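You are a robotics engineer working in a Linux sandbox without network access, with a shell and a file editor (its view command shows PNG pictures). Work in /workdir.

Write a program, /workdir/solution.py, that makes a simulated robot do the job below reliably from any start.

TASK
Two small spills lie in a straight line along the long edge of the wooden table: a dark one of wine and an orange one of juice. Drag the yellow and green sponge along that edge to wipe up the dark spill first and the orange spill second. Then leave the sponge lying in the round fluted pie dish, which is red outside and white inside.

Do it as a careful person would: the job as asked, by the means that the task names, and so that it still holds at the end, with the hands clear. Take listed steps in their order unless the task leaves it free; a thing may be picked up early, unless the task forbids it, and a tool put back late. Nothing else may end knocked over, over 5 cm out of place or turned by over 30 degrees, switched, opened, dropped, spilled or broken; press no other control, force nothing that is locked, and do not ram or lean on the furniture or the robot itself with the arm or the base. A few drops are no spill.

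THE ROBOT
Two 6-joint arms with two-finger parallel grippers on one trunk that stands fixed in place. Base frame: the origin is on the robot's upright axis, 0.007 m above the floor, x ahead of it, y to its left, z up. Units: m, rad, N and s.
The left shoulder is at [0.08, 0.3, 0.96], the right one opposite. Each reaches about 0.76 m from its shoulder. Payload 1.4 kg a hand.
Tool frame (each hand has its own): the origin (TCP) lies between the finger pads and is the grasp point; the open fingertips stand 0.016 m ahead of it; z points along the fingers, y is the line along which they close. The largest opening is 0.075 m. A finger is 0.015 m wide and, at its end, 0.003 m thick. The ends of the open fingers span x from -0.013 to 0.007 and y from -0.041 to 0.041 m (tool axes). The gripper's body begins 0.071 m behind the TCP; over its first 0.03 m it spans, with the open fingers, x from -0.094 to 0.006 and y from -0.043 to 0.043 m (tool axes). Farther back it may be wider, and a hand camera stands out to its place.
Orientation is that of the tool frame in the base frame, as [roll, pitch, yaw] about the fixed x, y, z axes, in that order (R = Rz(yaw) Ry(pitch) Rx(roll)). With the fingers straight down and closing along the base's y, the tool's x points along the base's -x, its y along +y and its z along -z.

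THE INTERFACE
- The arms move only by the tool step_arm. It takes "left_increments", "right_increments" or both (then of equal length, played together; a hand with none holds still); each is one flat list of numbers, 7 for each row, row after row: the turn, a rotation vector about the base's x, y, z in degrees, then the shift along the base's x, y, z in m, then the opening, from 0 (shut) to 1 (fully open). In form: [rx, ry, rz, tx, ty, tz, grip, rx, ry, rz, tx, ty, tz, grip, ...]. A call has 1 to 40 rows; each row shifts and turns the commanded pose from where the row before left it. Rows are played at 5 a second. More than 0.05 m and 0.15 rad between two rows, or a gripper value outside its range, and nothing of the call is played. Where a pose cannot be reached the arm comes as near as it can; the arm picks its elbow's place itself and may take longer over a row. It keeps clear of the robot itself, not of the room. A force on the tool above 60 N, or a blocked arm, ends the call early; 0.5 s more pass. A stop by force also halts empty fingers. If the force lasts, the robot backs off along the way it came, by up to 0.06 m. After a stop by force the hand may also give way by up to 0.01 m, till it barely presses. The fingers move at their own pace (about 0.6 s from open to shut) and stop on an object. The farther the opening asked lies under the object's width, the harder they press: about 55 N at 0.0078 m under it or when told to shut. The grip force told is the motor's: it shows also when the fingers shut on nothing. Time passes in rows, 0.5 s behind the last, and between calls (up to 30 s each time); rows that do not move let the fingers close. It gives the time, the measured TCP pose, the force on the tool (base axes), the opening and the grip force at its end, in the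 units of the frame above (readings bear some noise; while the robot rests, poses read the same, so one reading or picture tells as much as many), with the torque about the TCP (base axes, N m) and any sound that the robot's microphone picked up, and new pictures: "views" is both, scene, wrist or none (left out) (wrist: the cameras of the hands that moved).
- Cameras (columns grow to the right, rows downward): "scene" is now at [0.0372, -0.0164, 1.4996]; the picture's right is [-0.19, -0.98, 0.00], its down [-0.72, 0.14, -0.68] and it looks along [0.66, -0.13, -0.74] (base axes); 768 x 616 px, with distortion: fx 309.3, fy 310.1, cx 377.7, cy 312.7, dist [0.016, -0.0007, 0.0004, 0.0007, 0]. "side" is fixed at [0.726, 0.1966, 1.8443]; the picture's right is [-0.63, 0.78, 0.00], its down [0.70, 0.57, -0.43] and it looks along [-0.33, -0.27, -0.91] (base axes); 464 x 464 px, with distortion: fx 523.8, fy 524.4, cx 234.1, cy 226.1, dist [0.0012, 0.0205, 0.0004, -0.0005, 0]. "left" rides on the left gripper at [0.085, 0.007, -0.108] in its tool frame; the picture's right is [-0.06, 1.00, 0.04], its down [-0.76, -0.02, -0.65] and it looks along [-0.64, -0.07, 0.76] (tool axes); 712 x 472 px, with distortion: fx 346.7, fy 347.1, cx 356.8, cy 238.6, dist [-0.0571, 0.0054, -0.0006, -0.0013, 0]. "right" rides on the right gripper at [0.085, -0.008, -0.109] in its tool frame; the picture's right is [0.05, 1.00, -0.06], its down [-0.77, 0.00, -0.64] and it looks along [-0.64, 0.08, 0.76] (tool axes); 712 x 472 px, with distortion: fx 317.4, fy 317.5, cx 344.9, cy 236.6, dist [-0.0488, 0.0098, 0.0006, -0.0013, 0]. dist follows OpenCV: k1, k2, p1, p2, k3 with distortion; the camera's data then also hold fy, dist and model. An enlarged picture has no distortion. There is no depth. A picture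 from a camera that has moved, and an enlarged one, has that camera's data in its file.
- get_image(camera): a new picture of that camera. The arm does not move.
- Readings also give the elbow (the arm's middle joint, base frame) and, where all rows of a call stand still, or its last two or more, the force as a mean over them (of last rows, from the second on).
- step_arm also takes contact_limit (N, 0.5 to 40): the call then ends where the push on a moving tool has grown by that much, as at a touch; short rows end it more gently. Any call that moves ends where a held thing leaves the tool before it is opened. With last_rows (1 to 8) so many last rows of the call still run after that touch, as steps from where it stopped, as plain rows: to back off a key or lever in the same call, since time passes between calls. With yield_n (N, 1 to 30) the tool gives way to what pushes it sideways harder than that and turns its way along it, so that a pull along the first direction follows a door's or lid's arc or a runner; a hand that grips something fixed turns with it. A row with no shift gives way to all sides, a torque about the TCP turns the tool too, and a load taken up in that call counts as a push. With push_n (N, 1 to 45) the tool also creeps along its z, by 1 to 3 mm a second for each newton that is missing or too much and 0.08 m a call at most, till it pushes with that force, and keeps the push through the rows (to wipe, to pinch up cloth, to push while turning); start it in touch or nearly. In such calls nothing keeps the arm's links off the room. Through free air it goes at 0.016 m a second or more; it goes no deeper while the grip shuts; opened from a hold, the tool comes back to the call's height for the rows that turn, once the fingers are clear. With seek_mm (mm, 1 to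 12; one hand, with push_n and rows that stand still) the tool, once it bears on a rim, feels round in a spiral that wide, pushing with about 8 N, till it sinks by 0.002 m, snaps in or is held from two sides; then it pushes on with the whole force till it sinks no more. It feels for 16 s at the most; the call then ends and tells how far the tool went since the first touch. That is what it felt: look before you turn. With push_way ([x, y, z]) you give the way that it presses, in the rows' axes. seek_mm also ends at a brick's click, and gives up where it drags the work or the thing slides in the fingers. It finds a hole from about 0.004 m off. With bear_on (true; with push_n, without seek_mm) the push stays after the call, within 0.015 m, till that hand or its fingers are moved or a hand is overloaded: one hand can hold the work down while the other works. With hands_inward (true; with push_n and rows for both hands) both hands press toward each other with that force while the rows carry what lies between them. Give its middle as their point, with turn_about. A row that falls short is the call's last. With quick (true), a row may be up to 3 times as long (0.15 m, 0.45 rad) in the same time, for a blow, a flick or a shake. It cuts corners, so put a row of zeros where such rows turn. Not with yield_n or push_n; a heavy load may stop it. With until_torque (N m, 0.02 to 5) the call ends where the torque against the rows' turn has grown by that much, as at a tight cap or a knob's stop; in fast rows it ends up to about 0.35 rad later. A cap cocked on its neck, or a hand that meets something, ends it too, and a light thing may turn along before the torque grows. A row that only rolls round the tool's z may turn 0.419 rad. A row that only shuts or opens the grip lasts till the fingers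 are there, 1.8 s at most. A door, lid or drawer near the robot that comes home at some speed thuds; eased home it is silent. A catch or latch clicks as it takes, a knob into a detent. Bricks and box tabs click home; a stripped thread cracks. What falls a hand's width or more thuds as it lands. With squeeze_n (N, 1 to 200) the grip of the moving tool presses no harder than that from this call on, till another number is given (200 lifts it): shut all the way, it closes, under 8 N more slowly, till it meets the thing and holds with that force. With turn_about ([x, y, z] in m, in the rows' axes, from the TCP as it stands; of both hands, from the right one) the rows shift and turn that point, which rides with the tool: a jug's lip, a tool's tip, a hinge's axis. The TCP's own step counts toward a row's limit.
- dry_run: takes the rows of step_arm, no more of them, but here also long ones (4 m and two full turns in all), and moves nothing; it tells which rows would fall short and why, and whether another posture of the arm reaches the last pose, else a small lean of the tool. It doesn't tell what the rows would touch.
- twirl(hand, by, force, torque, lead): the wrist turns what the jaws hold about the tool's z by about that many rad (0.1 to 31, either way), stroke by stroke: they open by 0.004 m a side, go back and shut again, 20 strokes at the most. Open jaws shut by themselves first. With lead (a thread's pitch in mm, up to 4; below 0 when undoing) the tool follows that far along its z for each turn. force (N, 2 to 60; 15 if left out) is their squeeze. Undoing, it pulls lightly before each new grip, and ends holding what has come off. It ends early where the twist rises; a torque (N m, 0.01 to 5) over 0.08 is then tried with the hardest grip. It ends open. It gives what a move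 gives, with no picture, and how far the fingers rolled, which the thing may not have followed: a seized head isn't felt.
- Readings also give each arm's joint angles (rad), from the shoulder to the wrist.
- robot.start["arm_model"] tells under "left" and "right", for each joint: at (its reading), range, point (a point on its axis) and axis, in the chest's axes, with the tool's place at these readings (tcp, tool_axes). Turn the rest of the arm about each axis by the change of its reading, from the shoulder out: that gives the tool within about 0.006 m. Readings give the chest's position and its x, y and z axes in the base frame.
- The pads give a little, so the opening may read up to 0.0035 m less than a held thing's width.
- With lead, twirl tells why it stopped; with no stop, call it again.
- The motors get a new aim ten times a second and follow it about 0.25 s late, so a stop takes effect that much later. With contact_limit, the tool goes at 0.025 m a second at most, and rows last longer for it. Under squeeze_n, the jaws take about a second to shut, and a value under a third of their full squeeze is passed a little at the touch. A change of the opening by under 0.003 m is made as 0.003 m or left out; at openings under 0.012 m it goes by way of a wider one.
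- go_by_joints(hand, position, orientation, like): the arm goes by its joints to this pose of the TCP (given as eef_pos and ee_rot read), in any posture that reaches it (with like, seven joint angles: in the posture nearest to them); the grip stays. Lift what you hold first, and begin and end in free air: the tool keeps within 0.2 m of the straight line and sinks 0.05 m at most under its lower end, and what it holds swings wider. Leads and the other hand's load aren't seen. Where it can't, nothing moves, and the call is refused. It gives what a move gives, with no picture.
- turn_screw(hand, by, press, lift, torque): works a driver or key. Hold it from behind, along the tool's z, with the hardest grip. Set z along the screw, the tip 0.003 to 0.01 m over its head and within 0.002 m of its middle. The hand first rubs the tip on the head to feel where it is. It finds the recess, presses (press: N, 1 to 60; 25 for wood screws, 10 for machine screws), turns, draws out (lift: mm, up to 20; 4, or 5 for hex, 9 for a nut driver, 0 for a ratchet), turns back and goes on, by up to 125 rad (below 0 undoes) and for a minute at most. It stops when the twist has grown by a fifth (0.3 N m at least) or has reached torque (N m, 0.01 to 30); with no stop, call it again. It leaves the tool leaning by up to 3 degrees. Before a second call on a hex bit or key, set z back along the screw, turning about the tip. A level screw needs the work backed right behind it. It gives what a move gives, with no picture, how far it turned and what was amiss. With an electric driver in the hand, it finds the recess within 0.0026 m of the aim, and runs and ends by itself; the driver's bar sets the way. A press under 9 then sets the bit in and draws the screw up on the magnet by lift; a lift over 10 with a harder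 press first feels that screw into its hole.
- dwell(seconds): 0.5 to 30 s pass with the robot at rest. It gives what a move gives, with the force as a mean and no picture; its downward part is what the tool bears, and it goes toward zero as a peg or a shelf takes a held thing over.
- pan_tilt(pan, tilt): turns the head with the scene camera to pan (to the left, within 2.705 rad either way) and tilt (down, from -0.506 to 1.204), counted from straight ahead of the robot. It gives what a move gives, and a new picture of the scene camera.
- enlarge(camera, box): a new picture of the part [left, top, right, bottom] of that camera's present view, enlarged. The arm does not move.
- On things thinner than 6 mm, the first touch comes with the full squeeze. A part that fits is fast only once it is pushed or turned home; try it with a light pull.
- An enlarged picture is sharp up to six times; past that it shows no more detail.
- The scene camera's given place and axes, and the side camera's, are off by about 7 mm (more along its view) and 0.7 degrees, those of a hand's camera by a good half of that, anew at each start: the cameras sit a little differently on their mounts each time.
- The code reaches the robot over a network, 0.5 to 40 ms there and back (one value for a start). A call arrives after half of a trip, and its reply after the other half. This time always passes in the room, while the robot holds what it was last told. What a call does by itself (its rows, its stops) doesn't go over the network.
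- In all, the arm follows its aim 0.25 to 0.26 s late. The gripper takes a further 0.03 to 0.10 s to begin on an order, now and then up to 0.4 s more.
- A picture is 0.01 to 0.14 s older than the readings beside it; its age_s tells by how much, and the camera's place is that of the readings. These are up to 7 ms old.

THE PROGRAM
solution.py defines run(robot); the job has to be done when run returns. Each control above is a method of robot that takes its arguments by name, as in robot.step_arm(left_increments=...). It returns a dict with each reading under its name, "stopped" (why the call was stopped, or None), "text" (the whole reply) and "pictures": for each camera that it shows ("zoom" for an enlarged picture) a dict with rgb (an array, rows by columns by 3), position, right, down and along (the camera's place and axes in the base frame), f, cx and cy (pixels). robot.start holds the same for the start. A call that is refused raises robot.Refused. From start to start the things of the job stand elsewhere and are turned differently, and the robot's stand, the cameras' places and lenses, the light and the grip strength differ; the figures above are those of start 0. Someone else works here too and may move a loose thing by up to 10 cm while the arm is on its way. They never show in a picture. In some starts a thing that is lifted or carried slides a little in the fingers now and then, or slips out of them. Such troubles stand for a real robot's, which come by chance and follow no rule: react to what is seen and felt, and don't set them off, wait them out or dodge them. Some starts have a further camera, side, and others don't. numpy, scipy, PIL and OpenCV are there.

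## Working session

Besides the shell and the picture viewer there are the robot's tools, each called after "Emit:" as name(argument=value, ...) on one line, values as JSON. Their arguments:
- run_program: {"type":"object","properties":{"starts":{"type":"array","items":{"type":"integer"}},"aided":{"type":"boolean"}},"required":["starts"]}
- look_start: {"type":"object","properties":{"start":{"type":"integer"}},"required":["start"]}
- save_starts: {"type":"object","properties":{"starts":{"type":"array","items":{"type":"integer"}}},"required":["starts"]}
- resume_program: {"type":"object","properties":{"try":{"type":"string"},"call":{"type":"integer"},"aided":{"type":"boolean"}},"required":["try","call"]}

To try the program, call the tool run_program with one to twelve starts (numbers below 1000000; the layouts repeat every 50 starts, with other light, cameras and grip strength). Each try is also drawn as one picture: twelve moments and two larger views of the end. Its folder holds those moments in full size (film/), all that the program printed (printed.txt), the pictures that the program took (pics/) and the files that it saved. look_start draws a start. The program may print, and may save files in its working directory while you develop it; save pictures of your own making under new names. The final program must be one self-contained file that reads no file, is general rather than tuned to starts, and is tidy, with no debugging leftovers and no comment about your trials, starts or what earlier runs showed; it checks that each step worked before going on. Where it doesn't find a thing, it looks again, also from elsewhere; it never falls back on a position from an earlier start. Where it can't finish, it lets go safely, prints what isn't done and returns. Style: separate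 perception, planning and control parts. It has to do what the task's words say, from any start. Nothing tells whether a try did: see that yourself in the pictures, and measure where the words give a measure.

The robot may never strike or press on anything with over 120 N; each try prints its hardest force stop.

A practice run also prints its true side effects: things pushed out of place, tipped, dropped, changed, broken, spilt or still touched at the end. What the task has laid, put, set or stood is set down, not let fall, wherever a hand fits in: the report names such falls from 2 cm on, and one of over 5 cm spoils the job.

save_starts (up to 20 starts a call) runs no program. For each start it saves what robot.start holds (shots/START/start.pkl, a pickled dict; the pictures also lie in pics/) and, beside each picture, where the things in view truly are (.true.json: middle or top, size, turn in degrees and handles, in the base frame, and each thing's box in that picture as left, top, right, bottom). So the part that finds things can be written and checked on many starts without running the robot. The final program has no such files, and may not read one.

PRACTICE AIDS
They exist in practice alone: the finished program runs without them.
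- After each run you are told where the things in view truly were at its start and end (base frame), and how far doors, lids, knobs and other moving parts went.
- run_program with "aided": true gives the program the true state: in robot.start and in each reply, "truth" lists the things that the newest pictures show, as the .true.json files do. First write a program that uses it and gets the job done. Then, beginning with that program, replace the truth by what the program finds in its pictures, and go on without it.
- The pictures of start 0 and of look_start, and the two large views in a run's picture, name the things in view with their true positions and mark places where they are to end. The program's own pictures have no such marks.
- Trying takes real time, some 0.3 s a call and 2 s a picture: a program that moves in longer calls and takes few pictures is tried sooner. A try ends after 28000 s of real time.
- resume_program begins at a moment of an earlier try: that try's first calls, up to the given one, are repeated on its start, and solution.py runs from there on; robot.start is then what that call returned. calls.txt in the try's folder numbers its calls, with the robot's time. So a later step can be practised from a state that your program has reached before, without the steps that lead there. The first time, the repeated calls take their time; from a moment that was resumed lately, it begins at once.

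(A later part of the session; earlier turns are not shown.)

```bash
cd /workdir && for n in 1 14 11; do echo == $n; grep -v "pic[0-9]* pan" runs/013_start$n/log.txt | cut -c1-250 | awk '/could not be found/{exit}1' | grep -v "pic[0-9][0-9]" | head -42; done; echo == 5; cut -c1-250 runs/013_start5/log.txt | head -24
```

```text
== 1
    t=2.3 left at [0.205 0.503 1.059] err [ 2. -1. -1.] rot [-0.5 -0.1 -0.8] F [0.8, -1.4, -0.6] w 0.075 0.1
    t=5.3 right at [ 0.201 -0.503  1.057] err [-2.  2. -3.] rot [ 0.3  0.5 -0. ] F [0.6, 1.9, -2.2] w 0.075 0.0
  pic0 get_image scene truth [0.545, -0.092, 0.923] 19 top 0.939
  pic1 enlarge scene truth [0.545, -0.092, 0.923] 19 top 0.939
  scene h 0.900 shift [0. 0.] sponge (0.555,-0.088,0.900,18) dish [0.668 0.185] 0.134 glasses [ 0.633 -0.205] [0.454 0.42 ] [('wine', array([0.457, 0.028]), array([0., 0.]), array([0.034, 0.032])), ('juice', array([0.439, 0.196]), array([0., 0.]), ar
take Rgrip42/0 ['(0.555,-0.088,0.900,18)'] via ['(0.203,-0.505,1.060,125)', '(0.203,-0.505,1.060,125)', '(0.524,-0.098,0.987,18)']
    t=12.1 right at [ 0.521 -0.103  0.987] err [-2. -4.  0.] rot [-0.   0.1 -0.9] F [-4.2, -3.0, -2.4] w 0.075 0.1
  pic2 get_image right truth [0.545, -0.092, 0.923] 19 top 0.939
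  measured (0.546,-0.093,0.909,19) expected (0.555,-0.088,0.900,18)
  pic3 enlarge scene truth [0.545, -0.092, 0.923] 19 top 0.939
  scene h 0.900 shift [0. 0.] sponge (0.555,-0.088,0.900,18) dish [0.668 0.185] 0.134 glasses [ 0.633 -0.205] [0.454 0.42 ] [('wine', array([0.457, 0.028]), array([0., 0.]), array([0.034, 0.032])), ('juice', array([0.439, 0.196]), array([0., 0.]), ar
    t=13.7 right at [ 0.532 -0.098  0.968] err [ 0. -1.  6.] rot [ 0.2 -0.5 -0.8] F [0.4, 0.2, 1.9] w 0.075 0.0
    t=14.7 right at [ 0.532 -0.098  0.963] err [-1. -1.  7.] rot [ 0.2 -0.5 -0.7] F [0.3, -0.2, 1.5] w 0.075 0.0
    t=16.0 right at [ 0.542 -0.094  0.933] err [-4. -1. -1.] rot [-0.3  0.4 -0.5] F [-4.2, -1.3, -0.6] w 0.075 0.0
    t=17.0 right at [ 0.547 -0.092  0.935] err [-2.  0.  1.] rot [-0.1 -0.  -0.6] F [-6.2, -1.9, -0.8] w 0.075 0.1
    t=18.5 right at [ 0.549 -0.091  0.936] err [-0.  0.  2.] rot [ 0.  -0.5 -0.3] F [-4.2, -1.1, 0.2] w 0.0371 6.0
    t=19.7 right at [ 0.545 -0.093  0.946] err [ -2.  -0. -12.] rot [-0.6  0.9 -0.2] F [0.9, 0.3, -3.4] w 0.0369 5.3
wipe Rgrip42/0 ['(0.475,-0.137,0.909,21)', '(0.454,0.062,0.909,21)', '(0.438,0.060,0.909,21)', '(0.449,-0.049,0.909,21)'] via ['(0.546,-0.093,0.959,19)', '(0.546,-0.093,0.959,19)', '(0.475,-0.137,0.959,21)']
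    t=22.8 right at [ 0.475 -0.136  0.955] err [ 0.  2. -3.] rot [-0.3  0.8 -0.2] F [5.4, 3.0, 2.2] w 0.0369 5.2
    t=31.0 right at [ 0.45  -0.027  0.933] err [17. 32. 31.] rot [ 6.8 -5.8  1.3] F [2.7, 5.4, 4.6] w 0.0371 5.6
    t=32.5 right at [ 0.446 -0.047  0.947] err [ -3.   2. -12.] rot [-0.1  1.6  0.1] F [-1.7, -0.8, -3.1] w 0.0369 5.5
    t=33.9 right at [ 0.466 -0.101  0.952] err [-0.  1. -7.] rot [-0.5  1.1 -0.6] F [3.8, 2.4, 0.2] w 0.0369 5.5
  pic4 enlarge scene truth [0.463, -0.098, 0.936] 20 top 0.955
  scene h 0.909 shift [-0.001 -0.006] sponge (0.546,-0.093,0.909,19) dish [0.657 0.176] 0.132 glasses [ 0.623 -0.208] [0.445 0.407] [ 0.388 -0.114] [('wine', array([0.45 , 0.021]), array([0., 0.]), array([0.034, 0.032])), ('juice', array([0.432, 0.18
The wine spill is wiped up.
  spill visible True [('juice', array([0., 0.]), array([0.031, 0.028]))]
Setback: there is no way on with the sponge.
    t=37.7 right at [ 0.466 -0.1    0.936] err [ 4.  3. 10.] rot [ 0.7 -1.3  0.1] F [1.4, 0.7, 4.3] w 0.0371 5.5
    t=39.1 right at [ 0.464 -0.101  0.933] err [2. 2. 7.] rot [ 0.4 -0.9 -0. ] F [-0.5, -0.1, 1.7] w 0.075 0.0
    t=41.2 right at [ 0.433 -0.113  0.988] err [ 0. -0. -8.] rot [-0.4  0.9  0.4] F [1.0, -0.5, -2.1] w 0.075 0.1
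    t=45.5 right at [ 0.204 -0.503  1.059] err [ 1.  2. -1.] rot [-0.2  0.4 -0.4] F [0.6, 2.9, -3.2] w 0.075 0.1
  pic5 enlarge scene truth [0.463, -0.099, 0.923] 21 top 0.939
  spill visible True [('juice', array([0., 0.]), array([0.031, 0.028]))]
  scene h 0.909 shift [-0.001 -0.006] sponge (0.461,-0.100,0.909,20) dish [0.657 0.176] 0.132 glasses [ 0.388 -0.114] [ 0.621 -0.208] [0.445 0.407] [('juice', array([0.432, 0.187]), array([0., 0.]), array([0.031, 0.028]))]
take Lpin(az90 l53 r-88) ['(0.461,-0.100,0.909,20)'] via ['(0.203,0.505,1.060,55)', '(0.464,0.193,1.021,39)', '(0.444,-0.053,1.000,19)']
    t=52.5 left at [ 0.443 -0.049  1.001] err [-2.  4.  1.] rot [ 0.4 -0.2  0.1] F [-5.2, 2.1, -0.6] w 0.075 0.1
  pic6 get_image left truth [0.463, -0.099, 0.923] 21 top 0.939
  measured (0.451,-0.113,0.919,20) expected (0.461,-0.100,0.909,20)
  pic7 enlarge scene truth [0.463, -0.099, 0.923] 21 top 0.939
  scene h 0.909 shift [-0.001 -0.006] sponge (0.461,-0.100,0.909,20) dish [0.657 0.176] 0.132 glasses [0.445 0.407] [ 0.621 -0.21 ] [('juice', array([0.432, 0.187]), array([0., 0.]), array([0.031, 0.028]))]
    t=54.3 left at [ 0.437 -0.084  0.982] err [-4.  3.  2.] rot [-0.  -0.  -0.1] F [-1.3, 2.5, 0.5] w 0.0 45.1
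    t=55.3 left at [ 0.444 -0.086  0.981] err [-1.  3.  2.] rot [-0.3 -0.3  0.1] F [-9.0, 5.4, -1.1] w 0.0 45.5
== 14
    t=3.0 left at [0.203 0.502 1.058] err [ 0. -3. -2.] rot [-0.3  0.2  0. ] F [-1.6, -4.7, -5.4] w 0.075 0.1
    t=5.9 right at [ 0.203 -0.499  1.056] err [-0.  6. -4.] rot [ 0.2  0.7 -0.1] F [-1.9, 2.8, -4.2] w 0.075 0.0
  pic0 get_image scene truth [0.585, -0.057, 0.908] 138 top 0.923
  pic1 enlarge scene truth [0.585, -0.057, 0.908] 138 top 0.923
  scene h 0.900 shift [0. 0.] sponge (0.570,-0.044,0.900,139) dish [0.651 0.166] 0.133 glasses [ 0.584 -0.19 ] [0.422 0.401] [('wine', array([0.428, 0.006]), array([0., 0.]), array([0.035, 0.033])), ('juice', array([0.419, 0.164]), array([0., 0.]), a
take Lgrip42/20 ['(0.570,-0.044,0.900,139)'] via ['(0.203,0.505,1.060,55)', '(0.203,0.505,1.060,55)', '(0.530,-0.009,0.987,139)']
    t=13.4 left at [ 0.531 -0.007  0.994] err [1. 2. 7.] rot [-0.1 -0.4  0.4] F [-2.8, 1.2, -0.8] w 0.075 0.1
  pic2 get_image left truth [0.585, -0.057, 0.908] 138 top 0.923
  measured (0.589,-0.073,0.925,139) expected (0.570,-0.044,0.900,139)
  pic3 enlarge scene truth [0.585, -0.057, 0.908] 138 top 0.923
  scene h 0.900 shift [0. 0.] sponge (0.570,-0.044,0.900,139) dish [0.651 0.166] 0.133 glasses [0.422 0.401] [ 0.584 -0.19 ] [('wine', array([0.428, 0.006]), array([0., 0.]), array([0.035, 0.033])), ('juice', array([0.419, 0.164]), array([0., 0.]), a
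Setback: the hand has no room at the sponge.
    t=15.8 left at [0.505 0.013 1.045] err [ -0.  -2. -11.] rot [0.7 1.1 0.1] F [1.7, -2.1, -1.0] w 0.075 0.0
    t=19.9 left at [0.201 0.505 1.06 ] err [-3.  0.  0.] rot [ 0.  -0.1 -0.2] F [-0.7, -3.8, -5.8] w 0.075 0.1
  pic4 enlarge scene truth [0.585, -0.057, 0.908] 138 top 0.923
  spill visible True [('wine', array([0., 0.]), array([0.035, 0.033]))]
  scene h 0.925 shift [ 0.041 -0.032] sponge (0.589,-0.073,0.925,139) dish [0.665 0.128] 0.127 glasses [ 0.6   -0.213] [0.446 0.353] [('wine', array([ 0.453, -0.025]), array([0., 0.]), array([0.035, 0.033])), ('juice', array([0.444, 0.127]), array([0
take Lpin(az0 l53 r88) ['(0.589,-0.073,0.925,139)'] via ['(0.203,0.505,1.060,55)', '(0.203,0.505,1.060,55)', '(0.552,-0.040,1.016,50)']
    t=27.3 left at [ 0.551 -0.038  1.024] err [-1.  2.  8.] rot [-0.6 -0.5  0.4] F [-4.2, 3.0, -1.3] w 0.075 0.0
  pic5 get_image left truth [0.585, -0.057, 0.908] 138 top 0.923
  measured (0.578,-0.069,0.921,138) expected (0.589,-0.073,0.925,139)
  pic6 enlarge scene truth [0.585, -0.057, 0.908] 138 top 0.923
  scene h 0.925 shift [ 0.041 -0.032] sponge (0.589,-0.073,0.925,139) dish [0.665 0.128] 0.127 glasses [0.446 0.353] [ 0.6   -0.213] [('wine', array([ 0.453, -0.025]), array([0., 0.]), array([0.035, 0.033])), ('juice', array([0.444, 0.127]), array([0
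    t=28.9 left at [ 0.557 -0.05   0.992] err [-0.  1. 10.] rot [-0.4 -0.6  0.6] F [0.0, 0.6, 2.6] w 0.0 37.0
    t=29.8 left at [ 0.557 -0.05   0.984] err [-0.  2.  9.] rot [-0.2 -0.5  0.6] F [0.3, 0.7, 2.1] w 0.0 36.8
    t=31.5 left at [ 0.563 -0.056  0.95 ] err [ 6. -2. 35.] rot [-2.4 -4.   0.4] F [-5.6, 4.9, 3.7] w 0.0 37.8
set aside Lpin(az0 l53 r88) ['(0.430,-0.136,0.921,123)'] via ['(0.570,-0.063,0.958,49)', '(0.570,-0.063,0.958,49)', '(0.425,-0.128,0.958,35)']
    t=36.9 left at [ 0.428 -0.115  0.929] err [14.  1. 10.] rot [-0.8 -2.7  2.1] F [4.0, -2.9, 0.7] w 0.0 37.0
    t=39.0 left at [ 0.406 -0.087  0.984] err [ 1. -2. -2.] rot [-0.  -0.4  0.2] F [3.0, -3.9, 1.2] w 0.0 36.8
    t=45.9 left at [0.202 0.504 1.059] err [-1. -1. -1.] rot [-0.4  0.6 -0.4] F [1.4, -0.5, -1.0] w 0.0748 0.1
  pic7 enlarge scene truth [0.549, -0.097, 0.924] 127 top 0.956
  pic9 enlarge scene truth [0.549, -0.097, 0.924] 127 top 0.956
== 11
    t=3.0 left at [0.201 0.504 1.059] err [-2. -0. -1.] rot [-0.2  0.5  0.4] F [1.2, -1.0, 0.6] w 0.075 0.0
    t=5.9 right at [ 0.2   -0.504  1.059] err [-4.  1. -1.] rot [0.  0.5 0.3] F [0.9, 0.5, 0.7] w 0.075 0.0
  pic0 get_image scene truth [0.735, -0.146, 0.922] 11 top 0.938
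  pic1 enlarge scene truth [0.735, -0.146, 0.922] 11 top 0.938
  scene h 0.900 shift [0. 0.] sponge (0.731,-0.145,0.900,11) dish [0.67 0.07] 0.131 glasses [ 0.678 -0.333] [0.573 0.338] [('wine', array([ 0.462, -0.103]), array([0., 0.]), array([0.036, 0.034])), ('juice', array([0.458, 0.057]), array([0., 0.]), ar
take Rpin(az150 l53 r68) ['(0.731,-0.145,0.900,11)'] via ['(0.203,-0.505,1.060,125)', '(0.203,-0.505,1.060,125)', '(0.684,-0.129,0.991,85)']
    t=13.2 right at [ 0.681 -0.129  0.997] err [-3. -0.  6.] rot [ 0.2 -0.3  0.3] F [-7.3, -3.2, -2.5] w 0.075 0.1
  pic2 get_image right truth [0.735, -0.146, 0.922] 11 top 0.938
  measured (0.736,-0.143,0.912,13) expected (0.731,-0.145,0.900,11)
  pic3 enlarge scene truth [0.735, -0.146, 0.922] 11 top 0.938
  scene h 0.900 shift [0. 0.] sponge (0.731,-0.145,0.900,11) dish [0.669 0.071] 0.13 glasses [ 0.678 -0.333] [0.573 0.338] [('wine', array([ 0.462, -0.103]), array([0., 0.]), array([0.036, 0.034])), ('juice', array([0.458, 0.057]), array([0., 0.]), a
    t=14.8 right at [ 0.709 -0.133  0.98 ] err [-1.  2.  7.] rot [ 0.2 -1.2 -0.3] F [-9.0, -3.5, -2.4] w 0.0 38.2
    t=15.7 right at [ 0.709 -0.134  0.976] err [-1.  3.  9.] rot [ 0.2 -1.  -0.3] F [3.3, 1.8, 2.5] w 0.0 38.0
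    t=16.6 right at [ 0.71  -0.136  0.971] err [-1.  2.  6.] rot [ 0.2 -0.7 -0.4] F [0.6, 0.6, 1.8] w 0.0 38.6
    t=18.6 right at [ 0.722 -0.135  0.952] err [ 9.  9. 47.] rot [ 1.9 -6.1 -0.1] F [-3.8, 0.0, 5.6] w 0.0 37.8
set aside Rpin(az150 l53 r68) ['(0.595,-0.144,0.912,15)'] via ['(0.681,-0.164,0.948,96)', '(0.681,-0.164,0.948,96)', '(0.586,-0.142,0.948,89)']
    t=23.8 right at [ 0.586 -0.146  0.927] err [16. -0. 15.] rot [ 1.3 -3.9 -0.7] F [5.4, 0.9, 1.2] w 0.0 38.2
    t=26.2 right at [ 0.552 -0.136  0.981] err [ 3. -0. -2.] rot [-0.  -0.   0.5] F [4.1, 1.7, 1.1] w 0.0 38.4
    t=29.9 right at [ 0.203 -0.505  1.058] err [-0. -1. -2.] rot [-0.  -0.3 -0.1] F [-0.8, 3.6, -5.5] w 0.075 0.0
  pic4 enlarge scene truth [0.652, -0.172, 0.954] 98 top 1.001
  pic6 enlarge scene truth [0.652, -0.172, 0.954] 98 top 1.001
  pic8 enlarge scene truth [0.652, -0.172, 0.954] 98 top 1.001
== 5
    t=2.2 left at [0.201 0.503 1.06 ] err [-2. -1.  0.] rot [-0.3  0.7  0.3] F [-0.3, -3.1, -1.9] w 0.0749 0.0
    t=4.5 right at [ 0.204 -0.504  1.06 ] err [ 1.  0. -0.] rot [0.  0.1 0.8] F [2.3, -2.4, 3.9] w 0.0749 0.0
  pic0 get_image scene truth [0.597, -0.134, 0.926] 161 top 0.941
  pic1 enlarge scene truth [0.597, -0.134, 0.926] 161 top 0.941
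  scene h 0.900 shift [0. 0.] sponge (0.618,-0.142,0.900,160) dish [0.671 0.097] 0.141 glasses [ 0.649 -0.312] [0.49  0.292] [('wine', array([ 0.421, -0.077]), array([0., 0.]), array([0.034, 0.033])), ('juice', array([0.431, 0.085]), array([0., 0.]),
take Rgrip42/0 ['(0.618,-0.142,0.900,160)'] via ['(0.203,-0.505,1.060,125)', '(0.203,-0.505,1.060,125)', '(0.587,-0.131,0.987,160)']
    t=11.8 right at [ 0.588 -0.13   0.992] err [1. 1. 4.] rot [ 0.6 -0.4 -0.3] F [-7.7, -4.0, -3.7] w 0.0749 0.1
  pic2 get_image right truth [0.597, -0.134, 0.926] 161 top 0.941
  measured (0.602,-0.136,0.915,160) expected (0.618,-0.142,0.900,160)
  pic3 enlarge scene truth [0.597, -0.134, 0.926] 161 top 0.941
  scene h 0.900 shift [0. 0.] sponge (0.618,-0.142,0.900,160) dish [0.671 0.097] 0.141 glasses [ 0.649 -0.312] [0.492 0.292] [('wine', array([ 0.421, -0.077]), array([0., 0.]), array([0.034, 0.033])), ('juice', array([0.431, 0.085]), array([0., 0.]),
    t=13.2 right at [ 0.589 -0.13   0.971] err [1. 0. 2.] rot [ 0.1 -0.   0.4] F [5.8, 1.5, 3.0] w 0.0749 0.1
    t=14.5 right at [ 0.602 -0.134  0.948] err [0. 2. 8.] rot [ 0.  -0.7 -0. ] F [-0.8, -0.3, 1.2] w 0.0749 0.0
    t=15.4 right at [ 0.602 -0.136  0.937] err [-0.  2.  3.] rot [-0.2 -0.2 -0.1] F [-10.2, -3.8, -2.0] w 0.0749 0.0
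    t=16.4 right at [ 0.602 -0.136  0.94 ] err [0. 1. 3.] rot [-0.2 -0.4 -0.1] F [-6.4, -2.3, -1.5] w 0.0749 0.1
    t=17.9 right at [ 0.604 -0.136  0.943] err [2. 2. 6.] rot [ 0.1 -0.9 -0.1] F [2.5, 2.5, 2.4] w 0.0362 6.7
Setback: the right arm stopped: stopped in row 3 (right hand): the held thing left the tool; the commanded pose is now the measured one.
    t=20.8 right at [ 0.604 -0.136  0.941] err [5. 1. 8.] rot [-0.  -1.3 -0.1] F [7.8, 4.0, 5.6] w 0.0362 8.1
    t=22.3 right at [ 0.6   -0.137  0.937] err [ 1. -1.  4.] rot [-0.3 -0.8 -0.1] F [-3.5, -1.7, -0.8] w 0.0749 0.0
    t=24.2 right at [ 0.571 -0.125  0.987] err [  2.  -0. -13.] rot [-0.3  1.3  0.3] F [3.5, 1.9, -0.5] w 0.0749 0.1
    t=28.1 right at [ 0.203 -0.503  1.058] err [-1.  2. -2.] rot [-0.4 -0.2 -0.4] F [-0.9, 4.0, -4.8] w 0.0749 0.0
  pic4 enlarge scene truth [0.594, -0.137, 0.926] 163 top 0.941
  spill visible True [('wine', array([0., 0.]), array([0.034, 0.033]))]
  scene h 0.915 shift [-0.     0.003] sponge (0.598,-0.139,0.915,165) dish [0.653 0.097] 0.138 glasses [ 0.631 -0.303] [0.479 0.285] [('wine', array([ 0.41 , -0.072]), array([0., 0.]), array([0.034, 0.033])), ('juice', array([0.419, 0.085]), array([0
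```

View /workdir/runs/013_start11/film.png

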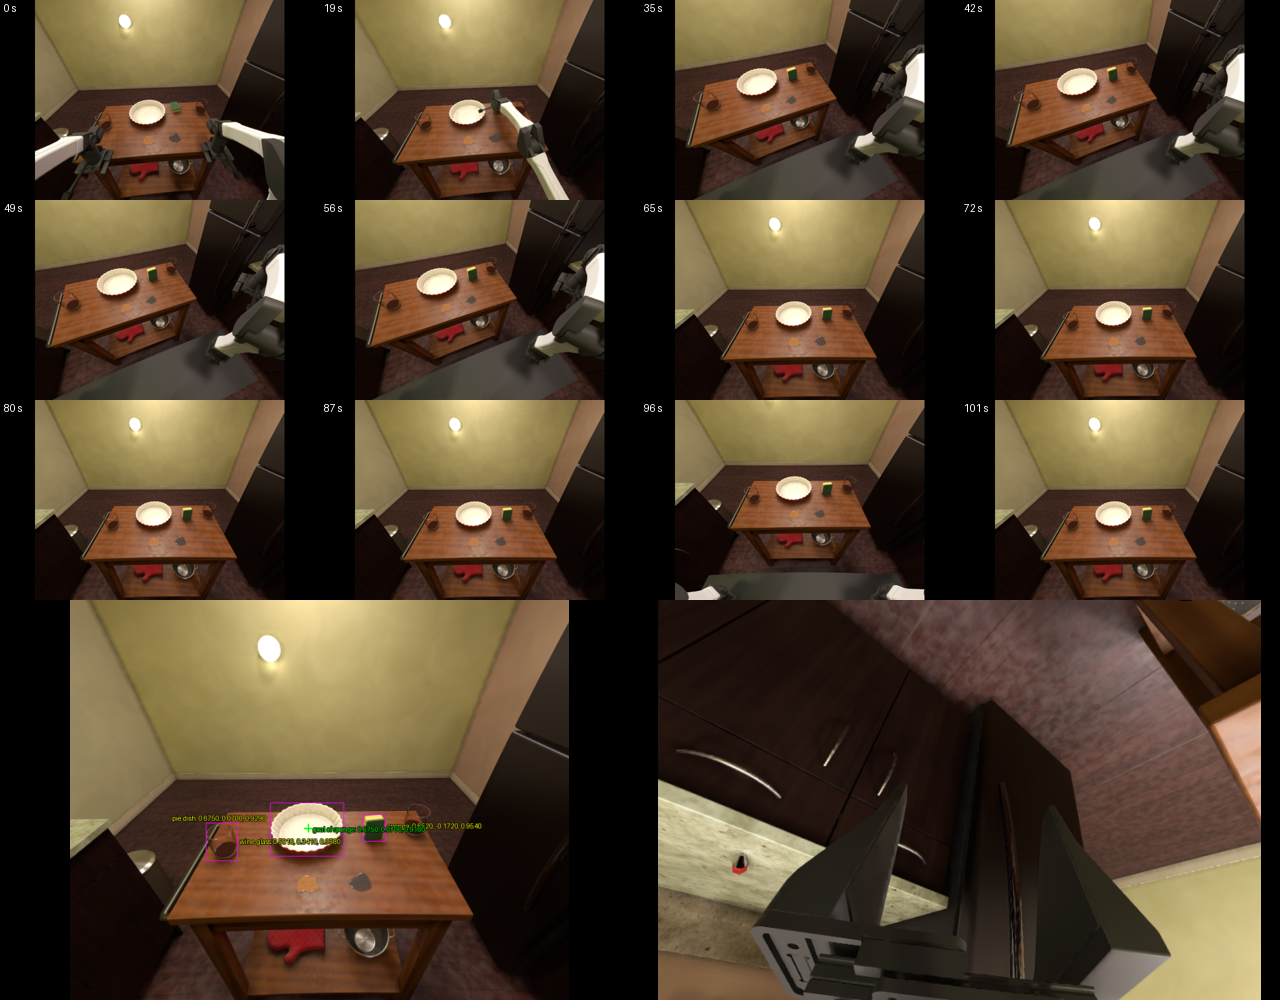

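```bash
cd /workdir && ls && wc -l src/*.py dev/*.py && cat src/a_model.py
```

```text
data
dev
m.png
m2.png
pics
runs
shots
solution.py
src
src_old
start0
  251 src/a_model.py
  469 src/b_perc.py
  325 src/c_plan.py
  207 src/d_ctrl.py
    8 dev/cache.py
   35 dev/common.py
   33 dev/kin.py
   47 dev/lib0.py
   12 dev/mont.py
   22 dev/p1.py
   13 dev/p2.py
   17 dev/p3.py
   14 dev/p4.py
   28 dev/t1.py
   32 dev/t10.py
   27 dev/t11.py
   17 dev/t12.py
   23 dev/t13.py
   23 dev/t14.py
   13 dev/t15.py
    6 dev/t16.py
   17 dev/t2.py
   13 dev/t3.py
    5 dev/t4.py
   16 dev/t5.py
   10 dev/t6.py
   12 dev/t7.py
   13 dev/t8.py
   10 dev/t9.py
   64 dev/trace.py
 1782 total
"""Wipe up the wine spill, then the juice spill, and leave the sponge in the pie dish.

The head camera maps the table, and a hand camera guides each hand onto the sponge. The sponge
is carried between the fingers; where it is too far away for that, it is dragged under the shut
fingertips. To change hands or holds, it is set down on the table.

Parts: models, perception, planning, control, and the job that joins them. Poses are 4 x 4
matrices in the base frame; most functions take whole arrays of them. The sponge's frame lies in
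the middle of its underside, with x along its length.
"""
from dataclasses import dataclass, field, replace
from itertools import product

import cv2
import numpy as np
from scipy import ndimage, optimize
from scipy.spatial import ConvexHull
from scipy.spatial.transform import Rotation

# ======================================================================================
# Models
# ======================================================================================

UP = np.array([0.0, 0.0, 1.0])
WORKTOP_HEIGHT = 0.90                      # first guess only; a hand camera measures it
SPONGE = np.array([0.090, 0.060, 0.031])   # length, width, height
SCOURER = 0.008                            # thickness of the green layer
DISH_HEIGHT, DISH_FLOOR, DISH_WALL = 0.046, 0.008, 0.028
GLASS_RADIUS, GLASS_HEIGHT, WINE_LEVEL = 0.040, 0.105, 0.022

HANDS = ("left", "right")
SIDE = {"left": 1.0, "right": -1.0}
ARM_BASE = {hand: np.array([0.06, 0.3 * SIDE[hand], 0.96]) for hand in HANDS}
SHOULDER, UPPER_ARM, FOREARM, WRIST_LINK, ELBOW_CRANK = 0.02, 0.264, 0.2522, 0.074, 0.24
WRIST_IN_TOOL = np.array([-0.0442, 0.0, -0.1662])
# Joints: swing, shoulder, elbow, wrist pitch, wrist yaw, roll.
JOINT_LOW = np.array([-1.45, -0.90, 0.24, -1.536, -1.536, -2.059])
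JOINT_HIGH = np.array([1.45, 2.059, 2.75, 1.536, 1.536, 2.059])
JOINT_STIFFNESS = np.array([80.0, 80.0, 80.0, 10.0, 10.0, 10.0])
FULL_OPENING = 0.075


class Setback(Exception):
    """A step did not work; the job looks again and plans anew."""


def length(vectors):
    return np.sqrt(np.einsum("...i,...i", vectors, vectors))


def heading(angle):
    """Level unit vectors that point along the given angles."""
    angle = np.asarray(angle, float)
    return np.stack([np.cos(angle), np.sin(angle), np.zeros_like(angle)], -1)


def compass(count):
    return np.arange(count) * 2 * np.pi / count


def at_height(points, height):
    points = np.asarray(points, float)[..., :2]
    return np.concatenate([points, np.broadcast_to(height, points.shape[:-1])[..., None]], -1)


def turn(axis, angle):
    """Rotation matrices about a coordinate axis, one for each angle."""
    angle = np.asarray(angle, float)
    i, j = {"x": (1, 2), "y": (2, 0), "z": (0, 1)}[axis]
    matrix = np.tile(np.eye(3), angle.shape + (1, 1))
    matrix[..., i, i] = matrix[..., j, j] = np.cos(angle)
    matrix[..., j, i] = np.sin(angle)
    matrix[..., i, j] = -np.sin(angle)
    return matrix


def frame(position, axes):
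    pose = np.tile(np.eye(4), np.broadcast_shapes(np.shape(position)[:-1], axes.shape[:-2]) + (1, 1))
    pose[..., :3, 3], pose[..., :3, :3] = position, axes
    return pose


def place_of(pose):
    return pose[..., :3, 3]


def axes_of(pose):
    return pose[..., :3, :3]


def yaw_of(pose):
    return np.arctan2(pose[..., 1, 0], pose[..., 0, 0])


def shifted(pose, shift):
    return frame(place_of(pose) + shift, axes_of(pose))


def lying(centre, height, yaw):
    return frame(at_height(centre, height), turn("z", yaw))


def carried(pose, points):
    """Points (n, 3) of a pose's own frame, in the base frame."""
    return place_of(pose)[..., None, :] + points @ np.swapaxes(axes_of(pose), -1, -2)


def difference(start, end):
    """The shift and the rotation vector that lead from one pose to another."""
    shift, change = place_of(end) - place_of(start), axes_of(end) @ np.swapaxes(axes_of(start), -1, -2)
    return shift, Rotation.from_matrix(change.reshape(-1, 3, 3)).as_rotvec().reshape(shift.shape)


def travel(start, end):
    """How far the hand has to go between two poses, with turns counted in."""
    shift, spin = difference(start, end)
    return np.hypot(length(shift), 0.15 * length(spin))


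def between(start, end, count):
    """So many evenly spaced poses after the start, up to the end."""
    shift, spin = (part[..., None, :] * np.linspace(1 / count, 1, count)[:, None] for part in difference(start, end))
    change = Rotation.from_rotvec(spin.reshape(-1, 3)).as_matrix().reshape(spin.shape + (3,))
    return frame(place_of(start)[..., None, :] + shift, change @ axes_of(start)[..., None, :, :])


def tool_axes(azimuth, lean, roll=0.0):
    """Fingers down, leaning towards the azimuth, then rolled about their own length (degrees)."""
    return turn("z", np.radians(azimuth)) @ turn("y", np.radians(180 - lean)) @ turn("z", np.radians(roll))


def arm_chain(hand, joints):
    """Shoulder, elbow, wrist pitch joint, wrist centre, and the tool's pose."""
    swing, shoulder, elbow, pitch, yaw, roll = np.moveaxis(joints, -1, 0)
    out = heading(swing)
    points = [ARM_BASE[hand] + SHOULDER * out]
    slope = shoulder + elbow + pitch
    for size, angle in ((UPPER_ARM, shoulder), (FOREARM, shoulder + elbow - ELBOW_CRANK), (WRIST_LINK, slope)):
        points.append(points[-1] + size * (np.sin(angle)[..., None] * out + np.cos(angle)[..., None] * UP))
    axes = turn("z", swing) @ turn("y", slope) @ turn("x", -yaw) @ turn("z", roll)
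    return (*points, frame(points[-1] - axes @ WRIST_IN_TOOL, axes))


def tool_pose(hand, joints):
    return arm_chain(hand, joints)[-1]


def solve_joints(hand, tool):
    """Joint angles for tool poses, and the reach (m) that each pose leaves to spare."""
    wrist = place_of(tool) + axes_of(tool) @ WRIST_IN_TOOL - ARM_BASE[hand]
    swing = np.arctan2(wrist[..., 1], wrist[..., 0])
    local = turn("z", -swing) @ axes_of(tool)
    slope = np.arctan2(local[..., 0, 2], local[..., 2, 2]) % (2 * np.pi)
    yaw = np.arcsin(np.clip(local[..., 1, 2], -1, 1))
    local = turn("y", -slope) @ local
    roll = np.arctan2(-local[..., 0, 1], local[..., 0, 0])
    out = length(wrist[..., :2]) - SHOULDER - WRIST_LINK * np.sin(slope)
    rise = wrist[..., 2] - WRIST_LINK * np.cos(slope)
    span = np.hypot(out, rise)
    bend = np.arccos(np.clip((span ** 2 - UPPER_ARM ** 2 - FOREARM ** 2) / (2 * UPPER_ARM * FOREARM), -1, 1))
    shoulder = np.arctan2(out, rise) - np.arctan2(FOREARM * np.sin(bend), UPPER_ARM + FOREARM * np.cos(bend))
    elbow = bend + ELBOW_CRANK
    joints = np.stack([swing, shoulder, elbow, slope - shoulder - elbow, yaw, roll], -1)
    play = np.minimum(joints - JOINT_LOW, JOINT_HIGH - joints)
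    play[..., 2] = JOINT_HIGH[2] - elbow
    return joints, np.minimum(UPPER_ARM + FOREARM - span, 0.15 * play.min(-1))


def hand_spheres(opening):
    """Spheres (x, y, z, radius in the tool frame) that outline fingers, body and camera."""
    spheres = [(-0.044, 0, -0.115, 0.032), (-0.044, 0, -0.145, 0.032), (-0.078, 0, -0.105, 0.02),
               (0.093, 0, -0.120, 0.019)]
    spheres += [(x, 0, -0.121, 0.008) for x in (0.0, 0.03, 0.06)]
    for side in (-1, 1):
        spheres += [(x, side * 0.032, -0.084, 0.014) for x in (-0.004, -0.044, -0.083)]
        finger = ((0.005, 0.014, 0.002), (-0.008, 0.014, 0.002), (0.003, -0.012, 0.005), (-0.028, -0.012, 0.005),
                  (0.0, -0.036, 0.009), (-0.05, -0.036, 0.009), (-0.004, -0.062, 0.013),
                  (-0.044, -0.062, 0.013), (-0.082, -0.066, 0.013))
        spheres += [(x, side * (opening / 2 + radius), z, radius) for x, z, radius in finger]
    return np.array(spheres)


def arm_spheres(hand, joints, opening):
    """Centres (..., n, 3) and radii (n) of spheres that outline hand, wrist and forearm."""
    _, elbow, pitch, wrist, tool = arm_chain(hand, joints)
    motor = np.cross(wrist - pitch, heading(joints[..., 0] + np.pi / 2)) / WRIST_LINK
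    links = [wrist, wrist + 0.055 * motor, (wrist + pitch) / 2]
    links += [pitch + share * (elbow - pitch) for share in np.linspace(0, 1, 6)]
    spheres = hand_spheres(opening)
    return (np.concatenate([carried(tool, spheres[:, :3]), np.stack(links, -2)], -2),
            np.r_[spheres[:, 3], [0.04] * len(links)])


def sponge_points(bottom=0.0, margin=0.0):
    """The corners of the sponge's rounded block from a height upward, in its own frame."""
    rounding = 0.007
    ways = heading(compass(12) + np.pi / 12)[:, :2]
    rim = np.sign(ways) * (SPONGE[:2] / 2 - rounding) + (rounding + margin) * ways
    return np.r_[at_height(rim, bottom), at_height(rim, SPONGE[2])]


@dataclass
class Rectangle:
    centre: np.ndarray
    yaw: float           # of the long sides
    half: np.ndarray     # half length, half width

    def to_local(self, points):
        return (points[..., :2] - self.centre) @ turn("z", self.yaw)[:2, :2]

    def to_base(self, local):
        return self.centre + local @ turn("z", self.yaw)[:2, :2].T

    def inside(self, points):
        """How far the points lie inside the outline."""
        depth = self.half - np.abs(self.to_local(points))
        return np.minimum(depth[..., 0], depth[..., 1])

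    def grown(self, margin):
        return replace(self, half=self.half + margin)

    def corners(self, height):
        return at_height(self.to_base(self.half * np.array([[1, 1], [-1, 1], [-1, -1], [1, -1]])), height)


@dataclass
class Dish:
    centre: np.ndarray
    radius: float

    def holds(self, sponge):
        return length(place_of(sponge)[:2] - self.centre) < self.radius - DISH_WALL - SPONGE[1] / 3


@dataclass
class Spill:
    name: str
    area: Rectangle      # as first seen; its x runs along the table's edge, from wine to juice
    colour: np.ndarray   # its departure from the wood
    wet: Rectangle       # what is left of it, in the area's own frame
    wipes: int = 0


@dataclass
class Scene:
    table: Rectangle = None
    height: float = WORKTOP_HEIGHT
    dish: Dish = None
    sponge: np.ndarray = None
    glasses: list = field(default_factory=list)
    spills: list = None  # those still to be wiped, in their order
```

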